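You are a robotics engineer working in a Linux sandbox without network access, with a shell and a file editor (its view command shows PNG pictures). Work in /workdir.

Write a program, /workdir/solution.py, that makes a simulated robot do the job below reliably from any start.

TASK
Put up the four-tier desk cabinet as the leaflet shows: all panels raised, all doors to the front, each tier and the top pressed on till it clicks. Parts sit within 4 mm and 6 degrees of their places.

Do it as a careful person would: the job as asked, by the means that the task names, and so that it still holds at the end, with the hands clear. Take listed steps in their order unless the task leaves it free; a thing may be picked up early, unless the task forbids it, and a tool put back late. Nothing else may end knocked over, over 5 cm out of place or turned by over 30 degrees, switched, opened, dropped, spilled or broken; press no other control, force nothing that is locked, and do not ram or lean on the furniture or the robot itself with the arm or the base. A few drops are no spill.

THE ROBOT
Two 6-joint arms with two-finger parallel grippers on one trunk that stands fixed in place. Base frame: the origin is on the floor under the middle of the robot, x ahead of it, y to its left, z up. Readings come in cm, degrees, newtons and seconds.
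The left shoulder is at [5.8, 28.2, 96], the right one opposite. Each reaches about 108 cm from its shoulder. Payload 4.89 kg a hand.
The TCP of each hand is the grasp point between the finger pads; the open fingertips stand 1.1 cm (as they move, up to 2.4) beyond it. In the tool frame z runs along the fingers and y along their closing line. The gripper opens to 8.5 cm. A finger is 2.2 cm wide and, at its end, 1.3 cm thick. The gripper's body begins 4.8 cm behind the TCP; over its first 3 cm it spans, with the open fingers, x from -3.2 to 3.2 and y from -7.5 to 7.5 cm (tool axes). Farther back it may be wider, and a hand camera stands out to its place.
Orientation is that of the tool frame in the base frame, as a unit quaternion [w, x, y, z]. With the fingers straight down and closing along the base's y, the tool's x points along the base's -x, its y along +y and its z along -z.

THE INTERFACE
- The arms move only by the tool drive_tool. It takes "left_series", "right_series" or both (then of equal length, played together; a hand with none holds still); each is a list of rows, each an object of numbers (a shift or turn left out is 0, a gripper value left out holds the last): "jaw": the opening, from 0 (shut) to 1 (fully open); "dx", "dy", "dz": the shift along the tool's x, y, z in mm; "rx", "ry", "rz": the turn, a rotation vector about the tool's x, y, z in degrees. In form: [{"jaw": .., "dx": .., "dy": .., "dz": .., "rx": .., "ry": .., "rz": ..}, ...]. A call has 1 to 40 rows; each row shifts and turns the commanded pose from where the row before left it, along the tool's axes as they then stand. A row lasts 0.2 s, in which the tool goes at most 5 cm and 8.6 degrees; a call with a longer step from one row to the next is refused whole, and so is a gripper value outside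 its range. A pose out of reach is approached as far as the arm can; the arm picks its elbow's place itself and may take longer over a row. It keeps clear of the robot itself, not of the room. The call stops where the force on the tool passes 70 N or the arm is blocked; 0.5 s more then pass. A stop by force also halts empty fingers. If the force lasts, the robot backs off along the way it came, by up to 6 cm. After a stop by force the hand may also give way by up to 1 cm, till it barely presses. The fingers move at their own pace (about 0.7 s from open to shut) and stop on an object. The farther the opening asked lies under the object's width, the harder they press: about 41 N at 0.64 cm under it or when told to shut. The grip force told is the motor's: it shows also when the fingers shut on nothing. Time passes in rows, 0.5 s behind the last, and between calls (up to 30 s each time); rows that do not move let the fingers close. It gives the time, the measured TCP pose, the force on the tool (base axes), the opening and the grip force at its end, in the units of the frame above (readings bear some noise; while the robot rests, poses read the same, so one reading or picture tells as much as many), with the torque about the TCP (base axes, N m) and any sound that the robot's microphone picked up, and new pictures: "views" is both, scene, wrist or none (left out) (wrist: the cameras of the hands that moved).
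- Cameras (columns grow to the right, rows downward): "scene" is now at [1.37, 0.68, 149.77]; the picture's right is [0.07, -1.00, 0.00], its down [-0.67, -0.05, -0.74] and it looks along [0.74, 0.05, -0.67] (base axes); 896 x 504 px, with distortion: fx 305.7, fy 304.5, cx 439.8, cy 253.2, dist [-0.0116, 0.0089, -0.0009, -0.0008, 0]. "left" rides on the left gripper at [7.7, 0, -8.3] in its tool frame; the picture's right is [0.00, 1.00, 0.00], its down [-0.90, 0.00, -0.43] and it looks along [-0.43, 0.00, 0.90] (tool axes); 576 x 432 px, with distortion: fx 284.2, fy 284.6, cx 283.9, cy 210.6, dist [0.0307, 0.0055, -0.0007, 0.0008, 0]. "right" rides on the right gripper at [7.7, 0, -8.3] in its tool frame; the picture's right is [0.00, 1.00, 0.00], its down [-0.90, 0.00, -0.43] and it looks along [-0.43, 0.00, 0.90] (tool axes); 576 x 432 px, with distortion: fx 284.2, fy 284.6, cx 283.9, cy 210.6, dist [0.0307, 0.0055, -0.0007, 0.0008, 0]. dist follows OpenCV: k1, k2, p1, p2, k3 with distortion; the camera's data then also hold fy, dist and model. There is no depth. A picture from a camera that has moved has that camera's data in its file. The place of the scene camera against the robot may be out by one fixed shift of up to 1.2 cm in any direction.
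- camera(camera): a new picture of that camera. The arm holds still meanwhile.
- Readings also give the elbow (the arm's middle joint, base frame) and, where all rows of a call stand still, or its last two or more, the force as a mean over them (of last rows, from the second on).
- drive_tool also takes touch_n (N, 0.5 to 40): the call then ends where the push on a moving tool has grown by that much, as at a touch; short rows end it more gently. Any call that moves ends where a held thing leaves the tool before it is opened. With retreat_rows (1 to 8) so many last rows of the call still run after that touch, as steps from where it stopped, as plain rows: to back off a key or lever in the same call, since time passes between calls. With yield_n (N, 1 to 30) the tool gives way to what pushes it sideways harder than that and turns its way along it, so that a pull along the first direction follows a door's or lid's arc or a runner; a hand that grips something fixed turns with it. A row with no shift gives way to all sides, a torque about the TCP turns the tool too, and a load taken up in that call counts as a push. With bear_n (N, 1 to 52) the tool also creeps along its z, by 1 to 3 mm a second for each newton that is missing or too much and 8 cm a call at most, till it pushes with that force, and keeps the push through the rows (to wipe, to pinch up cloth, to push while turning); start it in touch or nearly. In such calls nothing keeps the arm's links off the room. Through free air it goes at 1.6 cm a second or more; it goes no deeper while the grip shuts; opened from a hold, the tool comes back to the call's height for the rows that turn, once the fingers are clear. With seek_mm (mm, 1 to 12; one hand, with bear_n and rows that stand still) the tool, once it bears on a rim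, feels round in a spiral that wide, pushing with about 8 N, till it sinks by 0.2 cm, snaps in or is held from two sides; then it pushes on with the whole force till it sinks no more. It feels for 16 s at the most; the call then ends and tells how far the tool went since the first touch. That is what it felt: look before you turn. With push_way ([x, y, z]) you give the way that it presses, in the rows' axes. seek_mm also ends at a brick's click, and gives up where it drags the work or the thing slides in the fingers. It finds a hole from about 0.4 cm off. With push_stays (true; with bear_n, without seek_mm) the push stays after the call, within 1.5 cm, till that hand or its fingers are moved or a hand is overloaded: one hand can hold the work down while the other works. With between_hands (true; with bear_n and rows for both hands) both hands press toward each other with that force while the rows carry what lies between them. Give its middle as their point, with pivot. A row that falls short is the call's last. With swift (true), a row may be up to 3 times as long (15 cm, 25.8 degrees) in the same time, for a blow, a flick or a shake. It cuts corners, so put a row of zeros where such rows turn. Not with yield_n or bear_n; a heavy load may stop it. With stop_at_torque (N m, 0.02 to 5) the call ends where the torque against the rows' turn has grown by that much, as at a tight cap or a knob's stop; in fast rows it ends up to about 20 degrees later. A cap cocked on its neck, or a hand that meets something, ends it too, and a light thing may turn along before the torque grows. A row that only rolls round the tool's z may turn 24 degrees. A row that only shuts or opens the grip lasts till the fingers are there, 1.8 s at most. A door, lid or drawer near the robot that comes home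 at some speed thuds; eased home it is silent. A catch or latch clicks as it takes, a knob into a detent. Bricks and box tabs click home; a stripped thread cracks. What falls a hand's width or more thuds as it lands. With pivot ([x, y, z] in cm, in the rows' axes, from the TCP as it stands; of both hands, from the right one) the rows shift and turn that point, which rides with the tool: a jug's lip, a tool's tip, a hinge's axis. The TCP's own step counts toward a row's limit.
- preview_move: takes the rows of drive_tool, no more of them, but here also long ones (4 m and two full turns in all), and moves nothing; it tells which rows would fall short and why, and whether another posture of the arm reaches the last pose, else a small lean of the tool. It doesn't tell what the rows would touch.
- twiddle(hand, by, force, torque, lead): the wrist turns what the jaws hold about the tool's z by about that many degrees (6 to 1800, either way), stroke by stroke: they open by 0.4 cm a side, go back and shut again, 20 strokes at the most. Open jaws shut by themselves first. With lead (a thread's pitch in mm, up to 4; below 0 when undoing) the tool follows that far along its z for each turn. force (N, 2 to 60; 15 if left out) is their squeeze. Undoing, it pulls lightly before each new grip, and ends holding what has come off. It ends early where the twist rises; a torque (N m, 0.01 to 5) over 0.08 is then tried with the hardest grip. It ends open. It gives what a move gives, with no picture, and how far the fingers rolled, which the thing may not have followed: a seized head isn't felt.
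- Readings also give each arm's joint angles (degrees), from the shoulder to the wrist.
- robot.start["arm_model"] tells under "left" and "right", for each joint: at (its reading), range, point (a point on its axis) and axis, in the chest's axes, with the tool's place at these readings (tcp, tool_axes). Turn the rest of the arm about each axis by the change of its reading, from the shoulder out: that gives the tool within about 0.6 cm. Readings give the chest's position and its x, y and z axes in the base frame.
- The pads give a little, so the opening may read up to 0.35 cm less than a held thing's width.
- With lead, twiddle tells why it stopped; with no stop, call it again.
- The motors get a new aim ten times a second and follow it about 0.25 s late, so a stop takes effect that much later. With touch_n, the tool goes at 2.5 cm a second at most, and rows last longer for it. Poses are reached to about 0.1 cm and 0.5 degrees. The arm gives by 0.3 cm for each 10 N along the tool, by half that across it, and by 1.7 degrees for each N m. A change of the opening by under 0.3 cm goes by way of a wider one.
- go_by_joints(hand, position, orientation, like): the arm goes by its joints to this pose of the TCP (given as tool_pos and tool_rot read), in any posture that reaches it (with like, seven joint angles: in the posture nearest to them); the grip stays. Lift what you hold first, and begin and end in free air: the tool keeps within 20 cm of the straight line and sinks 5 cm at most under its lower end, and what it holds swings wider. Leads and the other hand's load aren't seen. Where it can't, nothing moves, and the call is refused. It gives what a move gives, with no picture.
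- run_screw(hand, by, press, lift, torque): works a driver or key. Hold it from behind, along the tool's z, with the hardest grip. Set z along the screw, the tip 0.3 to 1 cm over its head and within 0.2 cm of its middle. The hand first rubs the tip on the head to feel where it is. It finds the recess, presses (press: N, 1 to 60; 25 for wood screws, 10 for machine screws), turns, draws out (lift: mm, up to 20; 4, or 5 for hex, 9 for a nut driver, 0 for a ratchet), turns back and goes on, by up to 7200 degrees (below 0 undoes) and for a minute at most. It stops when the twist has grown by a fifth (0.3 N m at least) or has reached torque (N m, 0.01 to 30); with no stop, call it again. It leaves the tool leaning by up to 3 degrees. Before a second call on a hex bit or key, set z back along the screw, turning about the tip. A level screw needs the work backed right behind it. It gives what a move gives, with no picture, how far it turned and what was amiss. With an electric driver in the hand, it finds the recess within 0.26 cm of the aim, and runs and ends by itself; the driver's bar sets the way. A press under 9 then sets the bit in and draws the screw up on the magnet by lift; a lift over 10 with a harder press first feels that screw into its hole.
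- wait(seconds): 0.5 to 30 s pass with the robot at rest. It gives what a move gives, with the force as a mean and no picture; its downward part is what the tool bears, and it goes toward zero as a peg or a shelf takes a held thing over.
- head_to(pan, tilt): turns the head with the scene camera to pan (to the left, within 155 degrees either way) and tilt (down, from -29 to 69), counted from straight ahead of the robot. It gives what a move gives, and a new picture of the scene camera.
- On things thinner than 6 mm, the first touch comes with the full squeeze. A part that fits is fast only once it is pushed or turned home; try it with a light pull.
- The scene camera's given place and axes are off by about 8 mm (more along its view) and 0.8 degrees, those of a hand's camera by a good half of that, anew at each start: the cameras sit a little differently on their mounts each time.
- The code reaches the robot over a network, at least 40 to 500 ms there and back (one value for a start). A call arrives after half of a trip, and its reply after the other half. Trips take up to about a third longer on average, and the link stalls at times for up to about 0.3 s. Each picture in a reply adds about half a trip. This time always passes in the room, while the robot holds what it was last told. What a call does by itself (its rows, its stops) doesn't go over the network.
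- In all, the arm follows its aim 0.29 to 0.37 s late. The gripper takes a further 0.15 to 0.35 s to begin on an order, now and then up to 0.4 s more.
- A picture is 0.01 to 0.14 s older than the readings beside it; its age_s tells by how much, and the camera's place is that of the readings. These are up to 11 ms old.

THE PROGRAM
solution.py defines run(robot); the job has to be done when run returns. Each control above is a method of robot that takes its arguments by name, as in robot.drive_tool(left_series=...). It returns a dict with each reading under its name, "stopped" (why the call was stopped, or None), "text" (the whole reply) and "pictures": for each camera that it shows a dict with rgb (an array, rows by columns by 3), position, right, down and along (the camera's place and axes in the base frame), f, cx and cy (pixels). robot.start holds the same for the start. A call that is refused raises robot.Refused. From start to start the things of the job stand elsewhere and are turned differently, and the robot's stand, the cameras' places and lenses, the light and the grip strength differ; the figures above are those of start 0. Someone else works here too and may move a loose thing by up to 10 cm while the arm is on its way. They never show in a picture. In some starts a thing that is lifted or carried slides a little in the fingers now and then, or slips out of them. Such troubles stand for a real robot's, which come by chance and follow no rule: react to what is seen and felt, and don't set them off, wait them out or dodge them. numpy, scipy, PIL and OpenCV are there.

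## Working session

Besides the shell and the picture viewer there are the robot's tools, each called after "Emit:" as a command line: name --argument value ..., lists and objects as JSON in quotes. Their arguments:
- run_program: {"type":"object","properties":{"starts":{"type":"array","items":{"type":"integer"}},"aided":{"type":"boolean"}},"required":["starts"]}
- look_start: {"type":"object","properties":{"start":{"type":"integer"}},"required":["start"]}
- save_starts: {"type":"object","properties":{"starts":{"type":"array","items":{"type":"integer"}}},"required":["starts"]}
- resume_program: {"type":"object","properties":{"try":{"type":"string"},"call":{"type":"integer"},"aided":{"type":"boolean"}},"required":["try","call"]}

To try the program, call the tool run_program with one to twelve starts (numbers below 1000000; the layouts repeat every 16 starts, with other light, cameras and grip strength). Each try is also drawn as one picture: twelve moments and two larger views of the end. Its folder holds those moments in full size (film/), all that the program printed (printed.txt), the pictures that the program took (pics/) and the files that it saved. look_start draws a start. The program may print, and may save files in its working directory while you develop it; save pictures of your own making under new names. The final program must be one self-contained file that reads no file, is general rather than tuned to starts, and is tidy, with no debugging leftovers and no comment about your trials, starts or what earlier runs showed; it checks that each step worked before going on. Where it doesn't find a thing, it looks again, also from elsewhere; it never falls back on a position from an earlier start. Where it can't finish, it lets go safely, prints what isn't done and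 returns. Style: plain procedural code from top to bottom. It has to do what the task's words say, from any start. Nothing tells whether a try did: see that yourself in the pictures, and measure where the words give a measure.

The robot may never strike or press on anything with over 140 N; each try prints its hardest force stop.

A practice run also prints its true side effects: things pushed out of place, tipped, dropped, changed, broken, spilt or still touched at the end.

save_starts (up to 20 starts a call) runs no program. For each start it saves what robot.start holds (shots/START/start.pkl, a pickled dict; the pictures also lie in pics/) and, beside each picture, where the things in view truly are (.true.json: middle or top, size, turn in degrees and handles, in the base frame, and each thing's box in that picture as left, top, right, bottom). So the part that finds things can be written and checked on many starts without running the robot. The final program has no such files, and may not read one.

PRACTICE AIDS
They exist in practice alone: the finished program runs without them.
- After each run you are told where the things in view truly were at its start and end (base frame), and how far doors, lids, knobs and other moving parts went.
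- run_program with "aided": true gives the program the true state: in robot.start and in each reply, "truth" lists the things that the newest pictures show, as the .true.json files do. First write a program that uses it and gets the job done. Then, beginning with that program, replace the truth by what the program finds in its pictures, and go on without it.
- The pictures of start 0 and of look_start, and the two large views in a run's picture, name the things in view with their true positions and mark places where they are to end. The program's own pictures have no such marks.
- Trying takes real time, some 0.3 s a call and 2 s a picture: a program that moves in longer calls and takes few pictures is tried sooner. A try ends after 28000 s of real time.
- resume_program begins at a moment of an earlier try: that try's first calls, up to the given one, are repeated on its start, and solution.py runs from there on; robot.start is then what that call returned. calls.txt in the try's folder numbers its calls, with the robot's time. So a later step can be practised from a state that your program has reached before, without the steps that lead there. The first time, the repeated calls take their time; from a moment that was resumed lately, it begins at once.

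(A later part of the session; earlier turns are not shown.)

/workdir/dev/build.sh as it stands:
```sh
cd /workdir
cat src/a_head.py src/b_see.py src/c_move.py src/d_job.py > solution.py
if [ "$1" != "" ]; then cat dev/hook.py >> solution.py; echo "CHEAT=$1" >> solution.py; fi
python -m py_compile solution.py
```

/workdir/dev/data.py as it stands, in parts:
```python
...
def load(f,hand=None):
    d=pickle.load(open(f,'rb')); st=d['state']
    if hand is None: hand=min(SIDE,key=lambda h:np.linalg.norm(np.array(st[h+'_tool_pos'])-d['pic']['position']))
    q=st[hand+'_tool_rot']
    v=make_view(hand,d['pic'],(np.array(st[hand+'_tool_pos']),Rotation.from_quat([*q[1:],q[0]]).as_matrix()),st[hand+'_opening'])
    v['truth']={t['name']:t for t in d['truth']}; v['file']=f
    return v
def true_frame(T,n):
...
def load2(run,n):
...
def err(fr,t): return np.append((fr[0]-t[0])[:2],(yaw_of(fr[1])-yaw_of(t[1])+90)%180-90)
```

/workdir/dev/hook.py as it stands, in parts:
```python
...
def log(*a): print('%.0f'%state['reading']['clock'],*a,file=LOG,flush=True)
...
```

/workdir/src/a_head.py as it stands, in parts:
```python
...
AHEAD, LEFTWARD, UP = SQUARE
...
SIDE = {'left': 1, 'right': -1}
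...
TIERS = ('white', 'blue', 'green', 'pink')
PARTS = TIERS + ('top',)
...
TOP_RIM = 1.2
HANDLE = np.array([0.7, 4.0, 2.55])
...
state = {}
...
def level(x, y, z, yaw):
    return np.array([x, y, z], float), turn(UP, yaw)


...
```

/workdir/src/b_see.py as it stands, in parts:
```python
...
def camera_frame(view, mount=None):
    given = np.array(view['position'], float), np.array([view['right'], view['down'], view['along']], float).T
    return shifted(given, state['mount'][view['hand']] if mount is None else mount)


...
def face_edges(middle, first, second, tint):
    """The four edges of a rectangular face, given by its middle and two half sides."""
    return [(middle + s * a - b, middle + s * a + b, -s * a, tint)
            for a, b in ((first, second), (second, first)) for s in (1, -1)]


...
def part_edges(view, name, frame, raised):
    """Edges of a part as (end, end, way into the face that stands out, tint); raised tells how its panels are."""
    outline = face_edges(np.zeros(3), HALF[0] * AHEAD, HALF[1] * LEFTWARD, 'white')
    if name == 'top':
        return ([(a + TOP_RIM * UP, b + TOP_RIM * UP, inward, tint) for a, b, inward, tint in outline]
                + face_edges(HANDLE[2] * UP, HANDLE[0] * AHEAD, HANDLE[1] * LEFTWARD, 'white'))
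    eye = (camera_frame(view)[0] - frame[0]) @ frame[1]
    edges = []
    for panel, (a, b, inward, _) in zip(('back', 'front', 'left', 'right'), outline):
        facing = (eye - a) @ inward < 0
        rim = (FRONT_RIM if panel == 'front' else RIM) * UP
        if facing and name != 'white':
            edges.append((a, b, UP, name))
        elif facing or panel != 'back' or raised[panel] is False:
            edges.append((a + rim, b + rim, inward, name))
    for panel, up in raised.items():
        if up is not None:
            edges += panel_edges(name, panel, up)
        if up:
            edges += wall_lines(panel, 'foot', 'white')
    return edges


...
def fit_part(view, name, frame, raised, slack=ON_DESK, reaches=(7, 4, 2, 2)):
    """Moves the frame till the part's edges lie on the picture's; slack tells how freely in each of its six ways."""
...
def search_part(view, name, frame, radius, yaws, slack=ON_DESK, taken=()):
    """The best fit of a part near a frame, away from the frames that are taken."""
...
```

View /workdir/pics/m1.png

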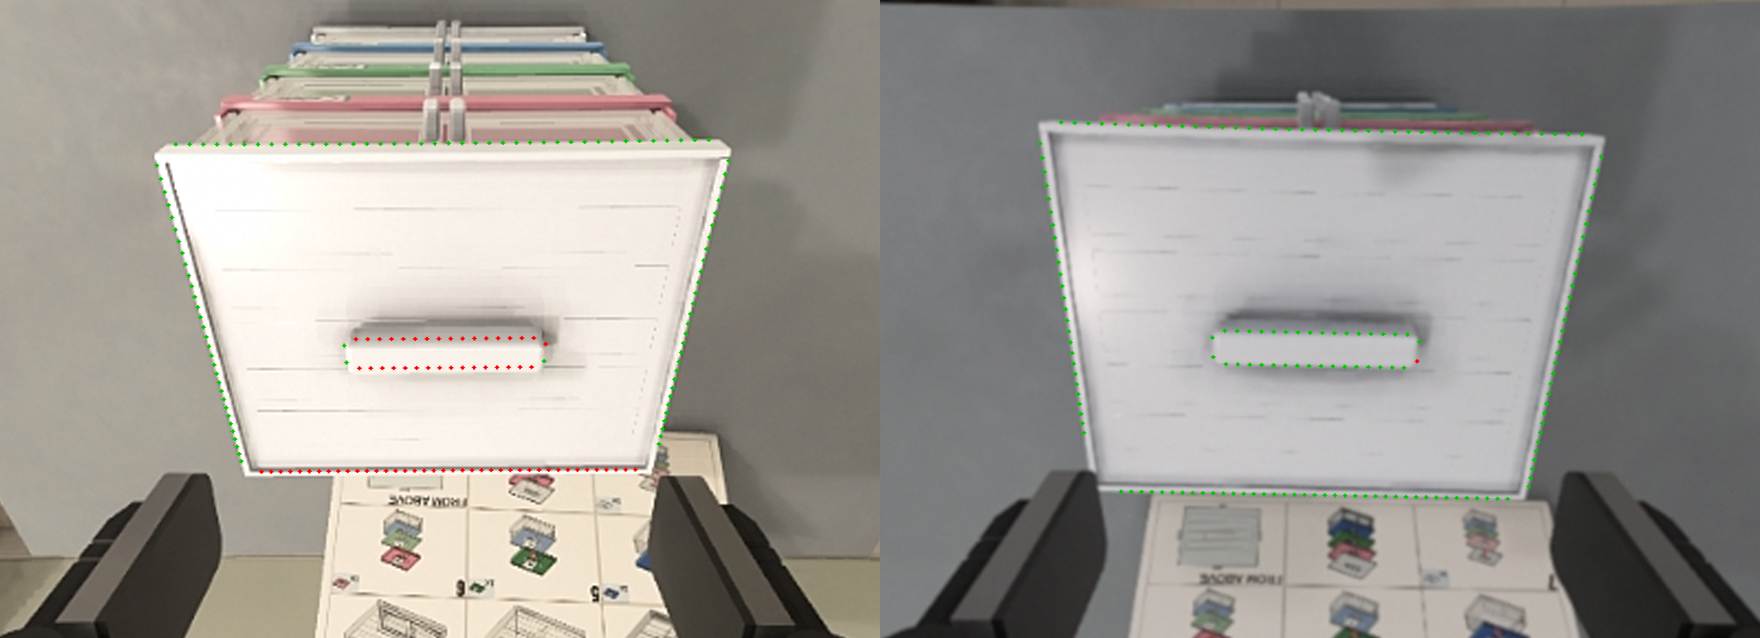

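```bash
cd /workdir && cat dev/data.py | head -60; cat > dev/t18.py <<'E'
exec(open('/workdir/dev/data.py').read())
import glob,re
orig=part_edges
def variant(limit):
    def pe(view,name,frame,raised):
        e=orig(view,name,frame,raised)
        if name=='top':
            eye=(camera_frame(view)[0]-frame[0])@frame[1]
            e=[x for i,x in enumerate(e) if i>=4 or (eye-x[0])@x[2]/np.linalg.norm(x[2])>-limit*eye[2]]
        return e
    return pe
for run in sorted(glob.glob('/workdir/runs/01[67]_start*')):
    for l in open(run+'/log.txt'):
        m=re.match(r'\d+ SEE #(\d+) top',l)
        if m:
            try: v=load2(run.split('/')[-1],int(m[1]))
            except Exception as e: print(run,m[1],e); continue
            t=true_frame(v['truth'],'top')
            if t is None: continue
            eye=(camera_frame(v)[0]-t[0])@t[1]
            out=[]
            for lim in (9,0.15,0.05):
                part_edges=variant(lim); f,sh=fit_part(v,'top',t,{}); out+=['%.2f'%sh,err(f,t)]
            print(run.split('/')[-1],m[1],eye.round(0),*out)
E
python dev/t18.py
```

```text
import pickle, sys, glob
exec(open('/workdir/src/a_head.py').read()); exec(open('/workdir/src/b_see.py').read())
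np.set_printoptions(precision=2, suppress=True, linewidth=200)
FLAT=FOLDED=dict.fromkeys(PANELS,False); state['raised']={n:{} if n=='top' else dict(FOLDED) for n in PARTS}; state['desk']=74.0
state['mount']={'left':np.zeros(6),'right':np.zeros(6)}
def tname(n): return 'desk cabinet top' if n=='top' else n+' desk tier'
def load(f,hand=None):
    d=pickle.load(open(f,'rb')); st=d['state']
    if hand is None: hand=min(SIDE,key=lambda h:np.linalg.norm(np.array(st[h+'_tool_pos'])-d['pic']['position']))
    q=st[hand+'_tool_rot']
    v=make_view(hand,d['pic'],(np.array(st[hand+'_tool_pos']),Rotation.from_quat([*q[1:],q[0]]).as_matrix()),st[hand+'_opening'])
    v['truth']={t['name']:t for t in d['truth']}; v['file']=f
    return v
def true_frame(T,n):
    t=T.get(tname(n))
    if t is None: return None
    c=np.array(t['centre'][:2]); yaw=t['yaw']+90
    p=[T.get(tname(n)+' '+k) for k in ('left side panel','right side panel')]
    if all(p):
        d=np.array(p[0]['pivot'])-p[1]['pivot']; y2=np.degrees(np.arctan2(-d[0],d[1])); yaw=np.clip(y2,yaw-.5,yaw+.5)
        c=(c+np.array(p[0]['pivot'][:2])+p[1]['pivot'][:2])/3
    return level(*c,t['centre'][2]-(1.3 if n=='top' else 1.2),yaw)
def true_angles(T,n):
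    return {k:(T.get(tname(n)+' '+m) or {}).get('now',0) for k,m in dict(left='left side panel',right='right side panel',back='back panel',front='door frame').items()}
def draw(v,items,s=3,box=None):
    im=cv2.resize(v['rgb'][:,:,::-1],None,fx=s,fy=s,interpolation=cv2.INTER_CUBIC)
    allp=[]
    for n,fr,ang in items:
        f=find_edges(v,fr,part_edges(v,n,fr,ang),2)
        if not len(f['local']): continue
        px=project(v,fr[0]+f['local']@fr[1].T); allp.append(px)
        for p,w,o in zip(px,f['weight'],f['offset']):
            cv2.circle(im,tuple(np.round(((p+.5)*s-.5)*16).astype(int)),24,(0,200,0) if w>.5 and abs(o)<1.2 else (0,0,255),-1,cv2.LINE_AA,4)
    if box is not None:
        c=np.vstack(allp).mean(0); x0=int(np.clip(c[0]-box[0]/2,0,576-box[0])); y0=int(np.clip(c[1]-box[1]/2,0,432-box[1]))
        im=im[int(y0*s):int(y0*s)+int(box[1]*s),int(x0*s):int(x0*s)+int(box[0]*s)]
    return im
def sheet(ims,cols,name='/workdir/pics/m1.png'):
    ims=ims+[np.zeros_like(ims[0])]*(-len(ims)%cols)
    cv2.imwrite(name,np.vstack([np.hstack(ims[i:i+cols]) for i in range(0,len(ims),cols)]))
def load2(run,n):
    d=pickle.load(open('/workdir/runs/%s/%03d.pkl'%(run,n),'rb')); h=d['hand']; st=d['state']; q=st[h+'_tool_rot']
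    if 'rgb' in d['pic']: pic=d['pic']
    elif 'png' in d: pic=dict(d['pic'],rgb=cv2.imdecode(d['png'],1)[:,:,::-1].copy())
    else:
        ks=sorted(glob.glob('/workdir/runs/%s/[0-9]*.pkl'%run)); ps=[p for p in sorted(glob.glob('/workdir/runs/%s/pics/*.png'%run)) if '/000_' not in p]
        p=ps[ks.index('/workdir/runs/%s/%03d.pkl'%(run,n))]; assert h in p
        pic=dict(d['pic'],rgb=cv2.imread(p)[:,:,::-1].copy())
    v=make_view(h,pic,(np.array(st[h+'_tool_pos']),Rotation.from_quat([*q[1:],q[0]]).as_matrix()),st[h+'_opening'])
    v['truth']={t['name']:t for t in d['truth']}; v['own']=d['own']; state.update(d['own'])
    return v
def sees(run):
    return [(int(l.split()[2][1:]),l.split()[3]) for l in open('/workdir/runs/%s/log.txt'%run) if ' SEE ' in l]
def err(fr,t): return np.append((fr[0]-t[0])[:2],(yaw_of(fr[1])-yaw_of(t[1])+90)%180-90)
016_start0 347 [-10.  -0.  26.] 0.99 [-0.08 -0.03  0.07] 0.99 [-0.08 -0.03  0.07] 0.99 [-0.08 -0.03  0.06]
016_start0 356 [-2. -3. 26.] 0.97 [-0.06  0.   -0.33] 0.97 [-0.06  0.   -0.33] 0.97 [-0.06  0.   -0.33]
016_start0 358 [-10.   0.  26.] 1.00 [-0.1  -0.01 -0.36] 1.00 [-0.1  -0.01 -0.36] 1.00 [-0.1  -0.01 -0.35]
016_start12 383 [-10.  -2.  25.] 0.97 [-0.02 -0.02  0.09] 0.97 [-0.02 -0.02  0.09] 0.96 [-0.   -0.02  0.04]
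016_start2 384 [-2. 13. 24.] 0.97 [-0.02  0.02 -0.29] 0.97 [-0.02  0.02 -0.29] 0.97 [-0.03  0.03 -0.36]
016_start4 362 [-10.  -1.  25.] 0.97 [-0.02 -0.03  0.14] 0.97 [-0.02 -0.03  0.14] 0.94 [-0.   -0.03  0.06]
016_start7 366 [-1.  9. 25.] 0.97 [ 0.07  0.01 -0.07] 0.97 [ 0.07  0.01 -0.07] 0.97 [ 0.07  0.01 -0.07]
016_start7 377 [-10.  -1.  25.] 0.97 [-0.04 -0.05 -0.17] 0.97 [-0.04 -0.05 -0.17] 0.96 [-0.03 -0.06 -0.27]
016_start7 388 [-10.  -1.  25.] 0.97 [ 0.03  0.   -0.23] 0.97 [ 0.03  0.   -0.23] 0.99 [ 0.03 -0.   -0.42]
016_start7 399 [-9. -0. 25.] 0.95 [ 0.04 -0.05  0.26] 0.95 [ 0.04 -0.05  0.26] 0.94 [ 0.04 -0.05  0.21]
016_start9 386 [-10.  -0.  26.] 0.97 [-0.02  0.    0.2 ] 0.97 [-0.02  0.    0.2 ] 0.97 [-0.02  0.    0.13]
017_start3 349 [-12.  -1.  24.] 0.99 [-0.01  0.01 -0.15] 0.99 [-0.03  0.02 -0.16] 0.99 [-0.03  0.02 -0.16]
017_start3 364 [-14.   1.  23.] 0.57 [-0.3  -0.02 -0.44] 0.96 [ 0.   -0.02 -0.43] 0.96 [ 0.   -0.02 -0.43]
017_start7 369 [-1.  9. 25.] 0.98 [ 0.07  0.01 -0.17] 0.98 [ 0.07  0.01 -0.17] 0.98 [ 0.07  0.01 -0.17]
017_start7 384 [-9. -1. 25.] 0.97 [-0.02 -0.03 -0.39] 0.97 [-0.02 -0.03 -0.39] 0.97 [-0.01 -0.04 -0.51]
```

```bash
cd /workdir && cat > dev/t19.py <<'E'
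exec(open('/workdir/dev/data.py').read())
import glob,re
orig=part_edges
def variant(limit):
    def pe(view,name,frame,raised):
        e=orig(view,name,frame,raised)
        if name=='top':
            eye=(camera_frame(view)[0]-frame[0])@frame[1]
            e=[x for i,x in enumerate(e) if i>=4 or (eye-x[0])@x[2]/np.linalg.norm(x[2])>-limit*eye[2]]
        return e
    return pe
for run in sorted(glob.glob('/workdir/runs/013_start*')+glob.glob('/workdir/runs/01[67]_start*')):
    ks=sorted(glob.glob(run+'/[0-9]*.pkl'))[:2]
    try: views=[load(k) if '013' in run else load2(run.split('/')[-1],int(k[-7:-4])) for k in ks]
    except Exception as e: print(run,e); continue
    views={v['hand']:v for v in views}
    state['mount']={'left':np.zeros(6),'right':np.zeros(6)}; state['raised']={n:{} if n=='top' else dict(FOLDED) for n in PARTS}
    T={**views['left']['truth'],**views['right']['truth']}
    taken=[true_frame(T,n) for n in TIERS if true_frame(T,n)]; t=true_frame(T,'top')
    out=[]
    for lim in (9,0.15):
        part_edges=variant(lim)
        for hand,s in SIDE.items():
            f,sh=search_part(views[hand],'top',level(85,s*20,74,0),32,np.arange(-88,90,4),slack=(2,2,1,0,0,10),taken=taken)
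            out+=['%.2f'%sh,'%5.1f'%np.linalg.norm(err(f,t)[:2]),'|']
    print(run.split('/')[-1].ljust(12),*out)
E
python dev/t19.py
```

```text
Traceback (most recent call last):
  File "/workdir/dev/t19.py", line 18, in <module>
    T={**views['left']['truth'],**views['right']['truth']}
         ~~~~~^^^^^^^^
KeyError: 'left'
```

```bash
cd /workdir && ls runs | tr '\n' ' '; ls runs/013_start1 | head -30 | tr '\n' ' '; grep -l 013 dev/*.py; sed -n 1,12p dev/t9.py 2>/dev/null | cut -c1-200
```

```text
002_start0 003_start0 004_start0 005_start0 006_start0 006_start3 007_start0 008_start0 009_start0 010_start0 011_start0 012_start0 013_start1 013_start12 013_start2 013_start4 013_start7 013_start9 014_start1 015_start1 016_start0 016_start12 016_start2 016_start4 016_start7 016_start9 017_start3 017_start7 calls.txt film film.png left_b.pkl left_b.png left_n0.pkl left_n0.png left_n1.pkl left_n1.png left_n2.pkl left_n2.png left_n3.pkl left_n3.png left_survey.pkl left_survey.png left_w.pkl left_w.png pics printed.txt right_b.pkl right_b.png right_n0.pkl right_n0.png right_n1.pkl right_n1.png right_n2.pkl right_n2.png right_n3.pkl right_n3.png right_survey.pkl dev/t1.py
dev/t19.py
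dev/t2.py
dev/t3.py
dev/t4.py
dev/t5.py
dev/t6.py
dev/t7.py
exec(open('/workdir/dev/data.py').read())
S=36
def rect(v,fr,w):
    us=np.arange(-10.5,10.5,1/S); vs=np.arange(-12,12,1/S)
    g=np.stack(np.meshgrid(us,vs,[w],indexing='ij'),-1)[:,:,0]
    px=project(v,fr[0]+g@fr[1].T).astype(np.float32)
    return cv2.remap(v['rgb'],px[...,0],px[...,1],cv2.INTER_CUBIC).astype(float)
def grid(im):
    im=np.clip(im,0,255).astype(np.uint8)[:,:,::-1].copy()
    for u in range(-10,11):
        for v in range(-11,12):
            cv2.circle(im,(int((v+12)*S),int((u+10.5)*S)),1,(0,0,255),-1)
```

```bash
cd /workdir && sed -i "s|ks=sorted(glob.glob(run+'/\[0-9\]\*.pkl'))\[:2\]|ks=sorted(glob.glob(run+('/*_survey.pkl' if '013' in run else '/[0-9]*.pkl')))[:2]|" dev/t19.py && python dev/t19.py
```

```text
013_start1   0.44  41.1 | 0.89   0.4 | 0.37  43.2 | 0.87   0.5 |
013_start12  0.62  47.6 | 0.93   0.8 | 0.57  46.8 | 0.92   0.8 |
013_start2   0.33  42.1 | 0.95   0.9 | 0.37  42.5 | 0.94   1.0 |
013_start4   0.47  47.8 | 0.83   0.6 | 0.39  51.0 | 0.79   0.5 |
013_start7   0.50  47.3 | 0.95   1.1 | 0.54  53.9 | 0.94   1.0 |
013_start9   0.49  37.9 | 0.98   0.8 | 0.53  47.7 | 0.98   0.8 |
016_start0   0.22  43.9 | 0.96   0.2 | 0.23  43.9 | 0.96   0.2 |
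016_start12  0.38  50.0 | 0.94   0.7 | 0.38  55.7 | 0.92   0.8 |
016_start2   0.45  41.6 | 0.95   0.8 | 0.37  41.5 | 0.88   0.7 |
016_start4   0.50  48.8 | 0.83   0.6 | 0.51  47.2 | 0.79   0.5 |
016_start7   0.64  44.2 | 0.95   1.1 | 0.59  43.2 | 0.94   1.0 |
016_start9   0.37  47.6 | 0.97   0.8 | 0.54  47.7 | 0.97   0.8 |
017_start3   0.52  51.6 | 0.90   0.5 | 0.41  51.4 | 0.87   0.5 |
017_start7   0.64  44.2 | 0.95   1.1 | 0.59  43.2 | 0.94   1.0 |
```

```bash
cd /workdir && python - <<'E'
p='src/b_see.py'
s=open(p).read()
old=s[s.index("    if name == 'top':\n        return ([(a + TOP_RIM"):s.index("    edges = []\n    for panel, (a, b, inward, _)")]
new='''    eye = (camera_frame(view)[0] - frame[0]) @ frame[1]
    if name == 'top':
        # A rim whose outer face shows is left out: in bright light it cannot be told from that face's foot.
        rims = [(a + TOP_RIM * UP, b + TOP_RIM * UP, inward, tint) for a, b, inward, tint in outline
                if (a - eye) @ inward < 0.15 * eye[2] * np.linalg.norm(inward)]
        return rims + face_edges(HANDLE[2] * UP, HANDLE[0] * AHEAD, HANDLE[1] * LEFTWARD, 'white')
'''
s=s.replace(old,new)
open(p,'w').write(s)
E
sh dev/build.sh False && echo built
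```

```text
built
```

Emit:
run_program --starts '[5,6,8,10,11,13,14,15]' --aided true

```text
start 5: the program ran to its end; ended at 846 s after 380 calls; force stops 0; side effects: none; picture: runs/018_start5/film.png
truly, at the start (base frame, cm): white desk tier middle [78.1, 0.2, 75.2], turned -84.0 degrees; blue desk tier middle [77.9, 23.9, 75.2], turned -85.0 degrees; green desk tier middle [77.2, -24.8, 75.2], turned -87.0 degrees; pink desk tier middle [100.3, 21.5, 75.2], turned -85.0 degrees; desk cabinet top middle [99.7, -17.0, 75.3], turned -91.0 degrees; blue desk tier door frame middle [73.8, 23.5, 75.2], turned to -0.0 degrees (shut 0.0, open 90.0); blue desk tier left door middle [73.9, 27.6, 75.3], turned to -0.0 degrees (shut 0.0, open 95.0); blue desk tier right door middle [74.6, 19.5, 75.3], turned to -0.0 degrees (shut 0.0, open 95.0); blue desk tier left side panel middle [77.4, 30.1, 75.8], turned to -0.0 degrees (shut 0.0, open 90.0); blue desk tier right side panel middle [78.5, 17.7, 75.8], turned to -0.0 degrees (shut 0.0, open 90.0); green desk tier door frame middle [73.1, -25.0, 75.2], turned to -0.0 degrees (shut 0.0, open 90.0); green desk tier right door middle [73.7, -29.0, 75.3], turned to -0.0 degrees (shut 0.0, open 95.0); blue desk tier back panel middle [81.7, 24.2, 75.2], turned to -0.0 degrees (shut 0.0, open 90.0); green desk tier left door middle [73.3, -21.0, 75.3], turned to -0.0 degrees (shut 0.0, open 95.0); white desk tier left side panel middle [77.5, 6.4, 75.8], turned to -0.0 degrees (shut 0.0, open 90.0); white desk tier left door middle [74.1, 3.9, 75.3], turned to -0.0 degrees (shut 0.0, open 95.0)
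truly, at the end (base frame, cm): white desk tier middle [78.0, 0.4, 75.2], turned -90.0 degrees; blue desk tier middle [78.0, 0.4, 82.8], turned -90.0 degrees; green desk tier middle [78.0, 0.4, 90.4], turned -91.0 degrees; pink desk tier middle [78.0, 0.4, 98.0], turned -91.0 degrees; desk cabinet top middle [78.0, 0.4, 105.7], turned -91.0 degrees
truly, parts that move: blue desk tier door frame turns from 0 (shut) to 90 (open) degrees: -0 at the start, -0 to 90 on the way, 90 at the end; blue desk tier left door turns from 0 (shut) to 95 (open) degrees: -0 at the start, -0 to -0 on the way, -0 at the end; blue desk tier right door turns from 0 (shut) to 95 (open) degrees: -0 at the start, -0 to -0 on the way, 0 at the end; blue desk tier left side panel turns from 0 (shut) to 90 (open) degrees: -0 at the start, -0 to 90 on the way, 90 at the end; blue desk tier right side panel turns from 0 (shut) to 90 (open) degrees: -0 at the start, -0 to 90 on the way, 90 at the end; green desk tier door frame turns from 0 (shut) to 90 (open) degrees: -0 at the start, -0 to 90 on the way, 90 at the end; green desk tier right door turns from 0 (shut) to 95 (open) degrees: -0 at the start, -0 to -0 on the way, 0 at the end; blue desk tier back panel turns from 0 (shut) to 90 (open) degrees: -0 at the start, -0 to 90 on the way, 90 at the end
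The cabinet is up.

start 6: the program ran to its end; ended at 887 s after 368 calls; force stops 0; side effects: none; picture: runs/018_start6/film.png
truly, at the start (base frame, cm): white desk tier middle [76.4, 0.8, 75.2], turned -86.0 degrees; blue desk tier middle [72.6, 25.3, 75.2], turned -83.0 degrees; green desk tier middle [72.7, -22.8, 75.2], turned -83.0 degrees; pink desk tier middle [91.4, 24.1, 75.2], turned -92.0 degrees; desk cabinet top middle [92.1, -22.1, 75.3], turned -86.0 degrees; blue desk tier door frame middle [68.5, 24.8, 75.2], turned to -0.0 degrees (shut 0.0, open 90.0); blue desk tier left door middle [68.4, 28.8, 75.3], turned to -0.0 degrees (shut 0.0, open 95.0); blue desk tier right door middle [69.4, 20.8, 75.3], turned to -0.0 degrees (shut 0.0, open 95.0); green desk tier left door middle [68.6, -19.2, 75.3], turned to -0.0 degrees (shut 0.0, open 95.0); green desk tier door frame middle [68.6, -23.3, 75.2], turned to -0.0 degrees (shut 0.0, open 90.0); blue desk tier left side panel middle [71.9, 31.5, 75.8], turned to -0.0 degrees (shut 0.0, open 90.0); green desk tier right door middle [69.5, -27.2, 75.3], turned to -0.0 degrees (shut 0.0, open 95.0); blue desk tier right side panel middle [73.3, 19.1, 75.8], turned to -0.0 degrees (shut 0.0, open 90.0); green desk tier left side panel middle [72.0, -16.6, 75.8], turned to -0.0 degrees (shut 0.0, open 90.0); blue desk tier back panel middle [76.4, 25.7, 75.2], turned to -0.0 degrees (shut 0.0, open 90.0); green desk tier right side panel middle [73.5, -29.0, 75.8], turned to -0.0 degrees (shut 0.0, open 90.0)
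truly, at the end (base frame, cm): white desk tier middle [73.7, 1.2, 75.2], turned -90.0 degrees; blue desk tier middle [73.7, 1.2, 82.8], turned -90.0 degrees; green desk tier middle [73.7, 1.2, 90.4], turned -90.0 degrees; pink desk tier middle [73.7, 1.2, 98.0], turned -90.0 degrees; desk cabinet top middle [73.7, 1.2, 105.7], turned -90.0 degrees; pink desk tier left side panel middle [73.7, 10.7, 101.7], turned to 90.0 degrees (shut 0.0, open 90.0); pink desk tier left door middle [66.4, 5.3, 101.5], turned to 0.0 degrees (shut 0.0, open 95.0); green desk tier left side panel middle [73.7, 10.7, 94.1], turned to 90.0 degrees (shut 0.0, open 90.0); pink desk tier right side panel middle [73.7, -8.2, 101.7], turned to 90.0 degrees (shut 0.0, open 90.0)
truly, parts that move: blue desk tier door frame turns from 0 (shut) to 90 (open) degrees: -0 at the start, -0 to 90 on the way, 90 at the end; blue desk tier left door turns from 0 (shut) to 95 (open) degrees: -0 at the start, -0 to -0 on the way, 0 at the end; blue desk tier right door turns from 0 (shut) to 95 (open) degrees: -0 at the start, -0 to 0.1 on the way, 0 at the end; green desk tier left door turns from 0 (shut) to 95 (open) degrees: -0 at the start, -0 to -0 on the way, 0 at the end; green desk tier door frame turns from 0 (shut) to 90 (open) degrees: -0 at the start, -0 to 90 on the way, 90 at the end; blue desk tier left side panel turns from 0 (shut) to 90 (open) degrees: -0 at the start, -0 to 90 on the way, 90 at the end; green desk tier right door turns from 0 (shut) to 95 (open) degrees: -0 at the start, -0 to -0 on the way, 0 at the end; blue desk tier right side panel turns from 0 (shut) to 90 (open) degrees: -0 at the start, -0 to 90 on the way, 90 at the end
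The cabinet is up.

start 8: the program ran to its end; ended at 986 s after 428 calls; force stops 0; side effects: none; picture: runs/018_start8/film.png
truly, at the start (base frame, cm): white desk tier middle [76.8, -3.7, 75.2], turned -95.0 degrees; blue desk tier middle [77.6, 21.2, 75.2], turned -90.0 degrees; green desk tier middle [77.6, -26.8, 75.2], turned -92.0 degrees; pink desk tier middle [96.3, 18.0, 75.2], turned -89.0 degrees; desk cabinet top middle [95.7, -25.4, 75.3], turned -90.0 degrees; green desk tier right door middle [73.8, -30.7, 75.3], turned to -0.0 degrees (shut 0.0, open 95.0); green desk tier door frame middle [73.5, -26.6, 75.2], turned to -0.0 degrees (shut 0.0, open 90.0); green desk tier left door middle [74.1, -22.6, 75.3], turned to -0.0 degrees (shut 0.0, open 95.0); green desk tier right side panel middle [77.5, -33.0, 75.8], turned to -0.0 degrees (shut 0.0, open 90.0); green desk tier left side panel middle [77.8, -20.5, 75.8], turned to -0.0 degrees (shut 0.0, open 90.0); green desk tier back panel middle [81.5, -26.9, 75.2], turned to -0.0 degrees (shut 0.0, open 90.0); blue desk tier door frame middle [73.5, 21.2, 75.2], turned to -0.0 degrees (shut 0.0, open 90.0); white desk tier right side panel middle [76.2, -9.9, 75.8], turned to -0.0 degrees (shut 0.0, open 90.0); blue desk tier left door middle [73.9, 25.3, 75.3], turned to -0.0 degrees (shut 0.0, open 95.0); white desk tier right door middle [72.7, -7.4, 75.3], turned to -0.0 degrees (shut 0.0, open 95.0); blue desk tier right door middle [73.8, 17.2, 75.3], turned to -0.0 degrees (shut 0.0, open 95.0)
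truly, at the end (base frame, cm): white desk tier middle [77.2, -3.4, 75.2], turned -90.0 degrees; blue desk tier middle [77.2, -3.4, 82.8], turned -90.0 degrees; green desk tier middle [77.2, -3.4, 90.4], turned -90.0 degrees; pink desk tier middle [77.2, -3.4, 98.0], turned -90.0 degrees; desk cabinet top middle [95.7, -25.4, 75.3], turned -90.0 degrees; pink desk tier right side panel middle [77.2, -12.9, 101.7], turned to 90.0 degrees (shut 0.0, open 90.0); pink desk tier right door middle [69.9, -7.5, 101.5], turned to 0.0 degrees (shut 0.0, open 95.0); green desk tier right side panel middle [77.2, -12.9, 94.1], turned to 90.0 degrees (shut 0.0, open 90.0)
truly, parts that move: green desk tier right door turns from 0 (shut) to 95 (open) degrees: -0 at the start, -0 to 0.1 on the way, 0 at the end; green desk tier door frame turns from 0 (shut) to 90 (open) degrees: -0 at the start, -0 to 90 on the way, 90 at the end; green desk tier left door turns from 0 (shut) to 95 (open) degrees: -0 at the start, -0 to -0 on the way, 0 at the end; green desk tier right side panel turns from 0 (shut) to 90 (open) degrees: -0 at the start, -0 to 90 on the way, 90 at the end; green desk tier left side panel turns from 0 (shut) to 90 (open) degrees: -0 at the start, -0 to 90 on the way, 90 at the end; green desk tier back panel turns from 0 (shut) to 90 (open) degrees: -0 at the start, -0 to 90 on the way, 90 at the end; blue desk tier door frame turns from 0 (shut) to 90 (open) degrees: -0 at the start, -0 to 90 on the way, 90 at the end; white desk tier right side panel turns from 0 (shut) to 90 (open) degrees: -0 at the start, -0 to 90 on the way, 90 at the end
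Not finished: the top part is not on. Not yet on: top.

start 10: the program ran to its end; ended at 864 s after 410 calls; force stops 0; side effects: none; picture: runs/018_start10/film.png
truly, at the start (base frame, cm): white desk tier middle [78.5, -0.7, 75.2], turned -95.0 degrees; blue desk tier middle [73.6, 25.5, 75.2], turned -94.0 degrees; green desk tier middle [73.1, -23.6, 75.2], turned -86.0 degrees; pink desk tier middle [92.6, 24.7, 75.2], turned -95.0 degrees; desk cabinet top middle [91.3, -23.3, 75.3], turned -89.0 degrees; blue desk tier left side panel middle [74.0, 31.7, 75.8], turned to -0.0 degrees (shut 0.0, open 90.0); blue desk tier left door middle [70.2, 29.7, 75.3], turned to -0.0 degrees (shut 0.0, open 95.0); blue desk tier door frame middle [69.5, 25.8, 75.2], turned to -0.0 degrees (shut 0.0, open 90.0); blue desk tier back panel middle [77.4, 25.2, 75.2], turned to -0.0 degrees (shut 0.0, open 90.0); blue desk tier right door middle [69.6, 21.7, 75.3], turned to -0.0 degrees (shut 0.0, open 95.0); blue desk tier right side panel middle [73.1, 19.2, 75.8], turned to -0.0 degrees (shut 0.0, open 90.0); pink desk tier left door middle [89.2, 29.1, 75.3], turned to -0.0 degrees (shut 0.0, open 95.0); pink desk tier door frame middle [88.5, 25.1, 75.2], turned to -0.0 degrees (shut 0.0, open 90.0); pink desk tier right door middle [88.5, 21.1, 75.3], turned to -0.0 degrees (shut 0.0, open 95.0); green desk tier door frame middle [69.0, -23.9, 75.2], turned to -0.0 degrees (shut 0.0, open 90.0); green desk tier right door middle [69.7, -27.9, 75.3], turned to -0.0 degrees (shut 0.0, open 95.0)
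truly, at the end (base frame, cm): white desk tier middle [76.4, -0.5, 75.2], turned -90.0 degrees; blue desk tier middle [76.4, -0.5, 82.8], turned -91.0 degrees; green desk tier middle [76.4, -0.5, 90.4], turned -91.0 degrees; pink desk tier middle [76.4, -0.5, 98.0], turned -91.0 degrees; desk cabinet top middle [76.4, -0.5, 105.7], turned -91.0 degrees; pink desk tier right side panel middle [76.3, -9.9, 101.7], turned to 90.0 degrees (shut 0.0, open 90.0)
truly, parts that move: blue desk tier left side panel turns from 0 (shut) to 90 (open) degrees: -0 at the start, -0 to 90 on the way, 90 at the end; blue desk tier left door turns from 0 (shut) to 95 (open) degrees: -0 at the start, -0 to -0 on the way, 0 at the end; blue desk tier door frame turns from 0 (shut) to 90 (open) degrees: -0 at the start, -0 to 90 on the way, 90 at the end; blue desk tier back panel turns from 0 (shut) to 90 (open) degrees: -0 at the start, -0 to 90 on the way, 90 at the end; blue desk tier right door turns from 0 (shut) to 95 (open) degrees: -0 at the start, -0 to -0 on the way, 0 at the end; blue desk tier right side panel turns from 0 (shut) to 90 (open) degrees: -0 at the start, -0 to 90 on the way, 90 at the end; pink desk tier left door turns from 0 (shut) to 95 (open) degrees: -0 at the start, -0 to -0 on the way, 0 at the end; pink desk tier door frame turns from 0 (shut) to 90 (open) degrees: -0 at the start, -0 to 90 on the way, 90 at the end
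The cabinet is up.

start 11: the program ran to its end; ended at 753 s after 367 calls; force stops 0; side effects: none; picture: runs/018_start11/film.png
truly, at the start (base frame, cm): white desk tier middle [78.5, -5.9, 75.2], turned -95.0 degrees; blue desk tier middle [72.2, 18.5, 75.2], turned -82.0 degrees; green desk tier middle [73.0, -29.8, 75.2], turned -85.0 degrees; pink desk tier middle [92.0, 19.3, 75.2], turned -91.0 degrees; desk cabinet top middle [91.4, -29.7, 75.3], turned -89.0 degrees; blue desk tier left door middle [68.0, 22.0, 75.3], turned to -0.0 degrees (shut 0.0, open 95.0); blue desk tier door frame middle [68.2, 17.9, 75.2], turned to -0.0 degrees (shut 0.0, open 90.0); blue desk tier left side panel middle [71.4, 24.7, 75.8], turned to -0.0 degrees (shut 0.0, open 90.0); blue desk tier right door middle [69.1, 14.0, 75.3], turned to -0.0 degrees (shut 0.0, open 95.0); blue desk tier right side panel middle [73.1, 12.3, 75.8], turned to -0.0 degrees (shut 0.0, open 90.0); blue desk tier back panel middle [76.0, 19.0, 75.2], turned to -0.0 degrees (shut 0.0, open 90.0); green desk tier left door middle [69.0, -26.1, 75.3], turned to -0.0 degrees (shut 0.0, open 95.0); green desk tier door frame middle [68.9, -30.1, 75.2], turned to -0.0 degrees (shut 0.0, open 90.0); green desk tier left side panel middle [72.5, -23.5, 75.8], turned to -0.0 degrees (shut 0.0, open 90.0); green desk tier right door middle [69.7, -34.1, 75.3], turned to -0.0 degrees (shut 0.0, open 95.0); green desk tier right side panel middle [73.5, -36.0, 75.8], turned to -0.0 degrees (shut 0.0, open 90.0)
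truly, at the end (base frame, cm): white desk tier middle [76.3, -6.0, 75.2], turned -90.0 degrees; blue desk tier middle [76.3, -6.0, 82.8], turned -90.0 degrees; green desk tier middle [76.3, -6.0, 90.4], turned -90.0 degrees; pink desk tier middle [76.3, -6.0, 98.0], turned -89.0 degrees; desk cabinet top middle [76.3, -6.0, 105.7], turned -89.0 degrees; pink desk tier right side panel middle [76.4, -15.4, 101.7], turned to 90.0 degrees (shut 0.0, open 90.0); pink desk tier right door middle [69.1, -10.1, 101.5], turned to 0.0 degrees (shut 0.0, open 95.0); green desk tier right side panel middle [76.4, -15.4, 94.1], turned to 90.0 degrees (shut 0.0, open 90.0); green desk tier right door middle [69.1, -10.0, 93.9], turned to 0.0 degrees (shut 0.0, open 95.0); pink desk tier door frame middle [69.1, -6.0, 101.1], turned to 90.0 degrees (shut 0.0, open 90.0)
truly, parts that move: blue desk tier left door turns from 0 (shut) to 95 (open) degrees: -0 at the start, -0 to -0 on the way, 0 at the end; blue desk tier door frame turns from 0 (shut) to 90 (open) degrees: -0 at the start, -0 to 90 on the way, 90 at the end; blue desk tier left side panel turns from 0 (shut) to 90 (open) degrees: -0 at the start, -0 to 90 on the way, 90 at the end; blue desk tier right door turns from 0 (shut) to 95 (open) degrees: -0 at the start, -0 to -0 on the way, 0 at the end; blue desk tier right side panel turns from 0 (shut) to 90 (open) degrees: -0 at the start, -0 to 90 on the way, 90 at the end; blue desk tier back panel turns from 0 (shut) to 90 (open) degrees: -0 at the start, -0 to 90 on the way, 90 at the end; green desk tier left door turns from 0 (shut) to 95 (open) degrees: -0 at the start, -0 to -0 on the way, 0 at the end; green desk tier door frame turns from 0 (shut) to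 90 (open) degrees: -0 at the start, -0 to 90 on the way, 90 at the end
The cabinet is up.

start 13: the program ran to its end; ended at 859 s after 411 calls; force stops 0; side effects: none; picture: runs/018_start13/film.png
truly, at the start (base frame, cm): white desk tier middle [78.0, 0.4, 75.2], turned -105.0 degrees; blue desk tier middle [71.3, 25.4, 75.2], turned -90.0 degrees; green desk tier middle [72.0, -23.7, 75.2], turned -95.0 degrees; pink desk tier middle [92.7, 27.4, 75.2], turned -111.0 degrees; desk cabinet top middle [92.2, -25.2, 75.3], turned -77.0 degrees; blue desk tier left side panel middle [71.3, 31.7, 75.8], turned to -0.0 degrees (shut 0.0, open 90.0); blue desk tier left door middle [67.6, 29.5, 75.3], turned to -0.0 degrees (shut 0.0, open 95.0); blue desk tier door frame middle [67.2, 25.4, 75.2], turned to -0.0 degrees (shut 0.0, open 90.0); blue desk tier back panel middle [75.1, 25.4, 75.2], turned to -0.0 degrees (shut 0.0, open 90.0); blue desk tier right door middle [67.6, 21.4, 75.3], turned to -0.0 degrees (shut 0.0, open 95.0); blue desk tier right side panel middle [71.3, 19.2, 75.8], turned to -0.0 degrees (shut 0.0, open 90.0); green desk tier right door middle [68.0, -27.4, 75.3], turned to -0.0 degrees (shut 0.0, open 95.0); pink desk tier door frame middle [88.8, 28.8, 75.2], turned to -0.0 degrees (shut 0.0, open 90.0); green desk tier door frame middle [67.9, -23.4, 75.2], turned to -0.0 degrees (shut 0.0, open 90.0); pink desk tier left door middle [90.7, 32.4, 75.3], turned to -0.0 degrees (shut 0.0, open 95.0); green desk tier right side panel middle [71.5, -29.9, 75.8], turned to -0.0 degrees (shut 0.0, open 90.0)
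truly, at the end (base frame, cm): white desk tier middle [75.3, 0.1, 75.2], turned -90.0 degrees; blue desk tier middle [75.3, 0.1, 82.8], turned -90.0 degrees; green desk tier middle [75.3, 0.1, 90.4], turned -90.0 degrees; pink desk tier middle [75.3, 0.1, 98.0], turned -90.0 degrees; desk cabinet top middle [75.3, 0.1, 105.7], turned -90.0 degrees; pink desk tier left side panel middle [75.3, 9.6, 101.7], turned to 90.0 degrees (shut 0.0, open 90.0); pink desk tier right side panel middle [75.3, -9.3, 101.7], turned to 90.0 degrees (shut 0.0, open 90.0)
truly, parts that move: blue desk tier left side panel turns from 0 (shut) to 90 (open) degrees: -0 at the start, -0 to 90 on the way, 90 at the end; blue desk tier left door turns from 0 (shut) to 95 (open) degrees: -0 at the start, -0 to -0 on the way, 0 at the end; blue desk tier door frame turns from 0 (shut) to 90 (open) degrees: -0 at the start, -0 to 90 on the way, 90 at the end; blue desk tier back panel turns from 0 (shut) to 90 (open) degrees: -0 at the start, -0 to 90 on the way, 90 at the end; blue desk tier right door turns from 0 (shut) to 95 (open) degrees: -0 at the start, -0 to -0 on the way, 0 at the end; blue desk tier right side panel turns from 0 (shut) to 90 (open) degrees: -0 at the start, -0 to 90 on the way, 90 at the end; green desk tier right door turns from 0 (shut) to 95 (open) degrees: -0 at the start, -0 to -0 on the way, 0 at the end; pink desk tier door frame turns from 0 (shut) to 90 (open) degrees: -0 at the start, -0 to 90 on the way, 90 at the end
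The cabinet is up.

start 14: the program ran to its end; ended at 771 s after 367 calls; force stops 0; side effects: none; picture: runs/018_start14/film.png
truly, at the start (base frame, cm): white desk tier middle [78.4, 6.8, 75.2], turned -93.0 degrees; blue desk tier middle [76.2, 30.0, 75.2], turned -91.0 degrees; green desk tier middle [77.1, -17.1, 75.2], turned -84.0 degrees; pink desk tier middle [98.7, 23.2, 75.2], turned -95.0 degrees; desk cabinet top middle [98.1, -20.8, 75.3], turned -89.0 degrees; green desk tier door frame middle [73.0, -17.5, 75.2], turned to -0.0 degrees (shut 0.0, open 90.0); green desk tier right door middle [73.9, -21.5, 75.3], turned to -0.0 degrees (shut 0.0, open 95.0); green desk tier left door middle [73.0, -13.5, 75.3], turned to -0.0 degrees (shut 0.0, open 95.0); green desk tier right side panel middle [77.8, -23.3, 75.8], turned to -0.0 degrees (shut 0.0, open 90.0); green desk tier left side panel middle [76.5, -10.9, 75.8], turned to -0.0 degrees (shut 0.0, open 90.0); green desk tier back panel middle [80.9, -16.7, 75.2], turned to -0.0 degrees (shut 0.0, open 90.0); blue desk tier door frame middle [72.1, 30.1, 75.2], turned to -0.0 degrees (shut 0.0, open 90.0); blue desk tier right door middle [72.4, 26.1, 75.3], turned to -0.0 degrees (shut 0.0, open 95.0); blue desk tier left door middle [72.6, 34.1, 75.3], turned to -0.0 degrees (shut 0.0, open 95.0); blue desk tier right side panel middle [76.1, 23.8, 75.8], turned to -0.0 degrees (shut 0.0, open 90.0); white desk tier right side panel middle [78.1, 0.6, 75.8], turned to -0.0 degrees (shut 0.0, open 90.0)
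truly, at the end (base frame, cm): white desk tier middle [77.9, 6.7, 75.2], turned -90.0 degrees; blue desk tier middle [77.9, 6.7, 82.8], turned -90.0 degrees; green desk tier middle [77.9, 6.7, 90.4], turned -90.0 degrees; pink desk tier middle [77.9, 6.7, 98.0], turned -90.0 degrees; desk cabinet top middle [77.9, 6.7, 105.7], turned -89.0 degrees; pink desk tier left side panel middle [77.8, 16.2, 101.7], turned to 90.0 degrees (shut 0.0, open 90.0); pink desk tier left door middle [70.6, 10.7, 101.5], turned to 0.0 degrees (shut 0.0, open 95.0); green desk tier left side panel middle [77.9, 16.2, 94.1], turned to 90.0 degrees (shut 0.0, open 90.0); green desk tier left door middle [70.6, 10.8, 93.9], turned to 0.0 degrees (shut 0.0, open 95.0); pink desk tier door frame middle [70.7, 6.7, 101.1], turned to 90.0 degrees (shut 0.0, open 90.0)
truly, parts that move: green desk tier door frame turns from 0 (shut) to 90 (open) degrees: -0 at the start, -0 to 90 on the way, 90 at the end; green desk tier right door turns from 0 (shut) to 95 (open) degrees: -0 at the start, -0 to -0 on the way, 0 at the end; green desk tier left door turns from 0 (shut) to 95 (open) degrees: -0 at the start, -0 to -0 on the way, 0 at the end; green desk tier right side panel turns from 0 (shut) to 90 (open) degrees: -0 at the start, -0 to 90 on the way, 90 at the end; green desk tier left side panel turns from 0 (shut) to 90 (open) degrees: -0 at the start, -0 to 90 on the way, 90 at the end; green desk tier back panel turns from 0 (shut) to 90 (open) degrees: -0 at the start, -0 to 90 on the way, 90 at the end; blue desk tier door frame turns from 0 (shut) to 90 (open) degrees: -0 at the start, -0 to 90 on the way, 90 at the end; blue desk tier right door turns from 0 (shut) to 95 (open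) degrees: -0 at the start, -0 to -0 on the way, 0 at the end
The cabinet is up.

start 15: the program ran to its end; ended at 792 s after 366 calls; force stops 0; side effects: none; picture: runs/018_start15/film.png
truly, at the start (base frame, cm): white desk tier middle [77.1, -1.1, 75.2], turned -86.0 degrees; blue desk tier middle [73.1, 23.8, 75.2], turned -85.0 degrees; green desk tier middle [70.9, -24.9, 75.2], turned -89.0 degrees; pink desk tier middle [92.6, 25.4, 75.2], turned -88.0 degrees; desk cabinet top middle [91.0, -28.2, 75.3], turned -102.0 degrees; blue desk tier door frame middle [69.0, 23.5, 75.2], turned to -0.0 degrees (shut 0.0, open 90.0); blue desk tier left door middle [69.1, 27.5, 75.3], turned to -0.0 degrees (shut 0.0, open 95.0); blue desk tier right door middle [69.8, 19.5, 75.3], turned to -0.0 degrees (shut 0.0, open 95.0); blue desk tier left side panel middle [72.6, 30.1, 75.8], turned to -0.0 degrees (shut 0.0, open 90.0); green desk tier right door middle [67.3, -29.0, 75.3], turned to -0.0 degrees (shut 0.0, open 95.0); green desk tier door frame middle [66.8, -24.9, 75.2], turned to -0.0 degrees (shut 0.0, open 90.0); blue desk tier right side panel middle [73.7, 17.6, 75.8], turned to -0.0 degrees (shut 0.0, open 90.0); green desk tier left door middle [67.2, -20.9, 75.3], turned to -0.0 degrees (shut 0.0, open 95.0); green desk tier right side panel middle [71.0, -31.1, 75.8], turned to -0.0 degrees (shut 0.0, open 90.0); blue desk tier back panel middle [76.9, 24.2, 75.2], turned to -0.0 degrees (shut 0.0, open 90.0); green desk tier left side panel middle [70.8, -18.6, 75.8], turned to -0.0 degrees (shut 0.0, open 90.0)
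truly, at the end (base frame, cm): white desk tier middle [74.3, -1.3, 75.2], turned -90.0 degrees; blue desk tier middle [74.3, -1.3, 82.8], turned -90.0 degrees; green desk tier middle [74.3, -1.3, 90.4], turned -89.0 degrees; pink desk tier middle [74.3, -1.3, 98.0], turned -89.0 degrees; desk cabinet top middle [74.3, -1.3, 105.7], turned -89.0 degrees; pink desk tier right side panel middle [74.4, -10.8, 101.7], turned to 90.0 degrees (shut 0.0, open 90.0); pink desk tier right door middle [67.1, -5.4, 101.5], turned to 0.0 degrees (shut 0.0, open 95.0); green desk tier right side panel middle [74.4, -10.8, 94.1], turned to 90.0 degrees (shut 0.0, open 90.0); pink desk tier left side panel middle [74.2, 8.1, 101.7], turned to 90.0 degrees (shut 0.0, open 90.0)
truly, parts that move: blue desk tier door frame turns from 0 (shut) to 90 (open) degrees: -0 at the start, -0 to 90 on the way, 90 at the end; blue desk tier left door turns from 0 (shut) to 95 (open) degrees: -0 at the start, -0 to -0 on the way, 0 at the end; blue desk tier right door turns from 0 (shut) to 95 (open) degrees: -0 at the start, -0 to -0 on the way, 0 at the end; blue desk tier left side panel turns from 0 (shut) to 90 (open) degrees: -0 at the start, -0 to 90 on the way, 90 at the end; green desk tier right door turns from 0 (shut) to 95 (open) degrees: -0 at the start, -0 to -0 on the way, 0 at the end; green desk tier door frame turns from 0 (shut) to 90 (open) degrees: -0 at the start, -0 to 90 on the way, 90 at the end; blue desk tier right side panel turns from 0 (shut) to 90 (open) degrees: -0 at the start, -0 to 90 on the way, 90 at the end; green desk tier left door turns from 0 (shut) to 95 (open) degrees: -0 at the start, -0 to -0 on the way, 0 at the end
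The cabinet is up.
```

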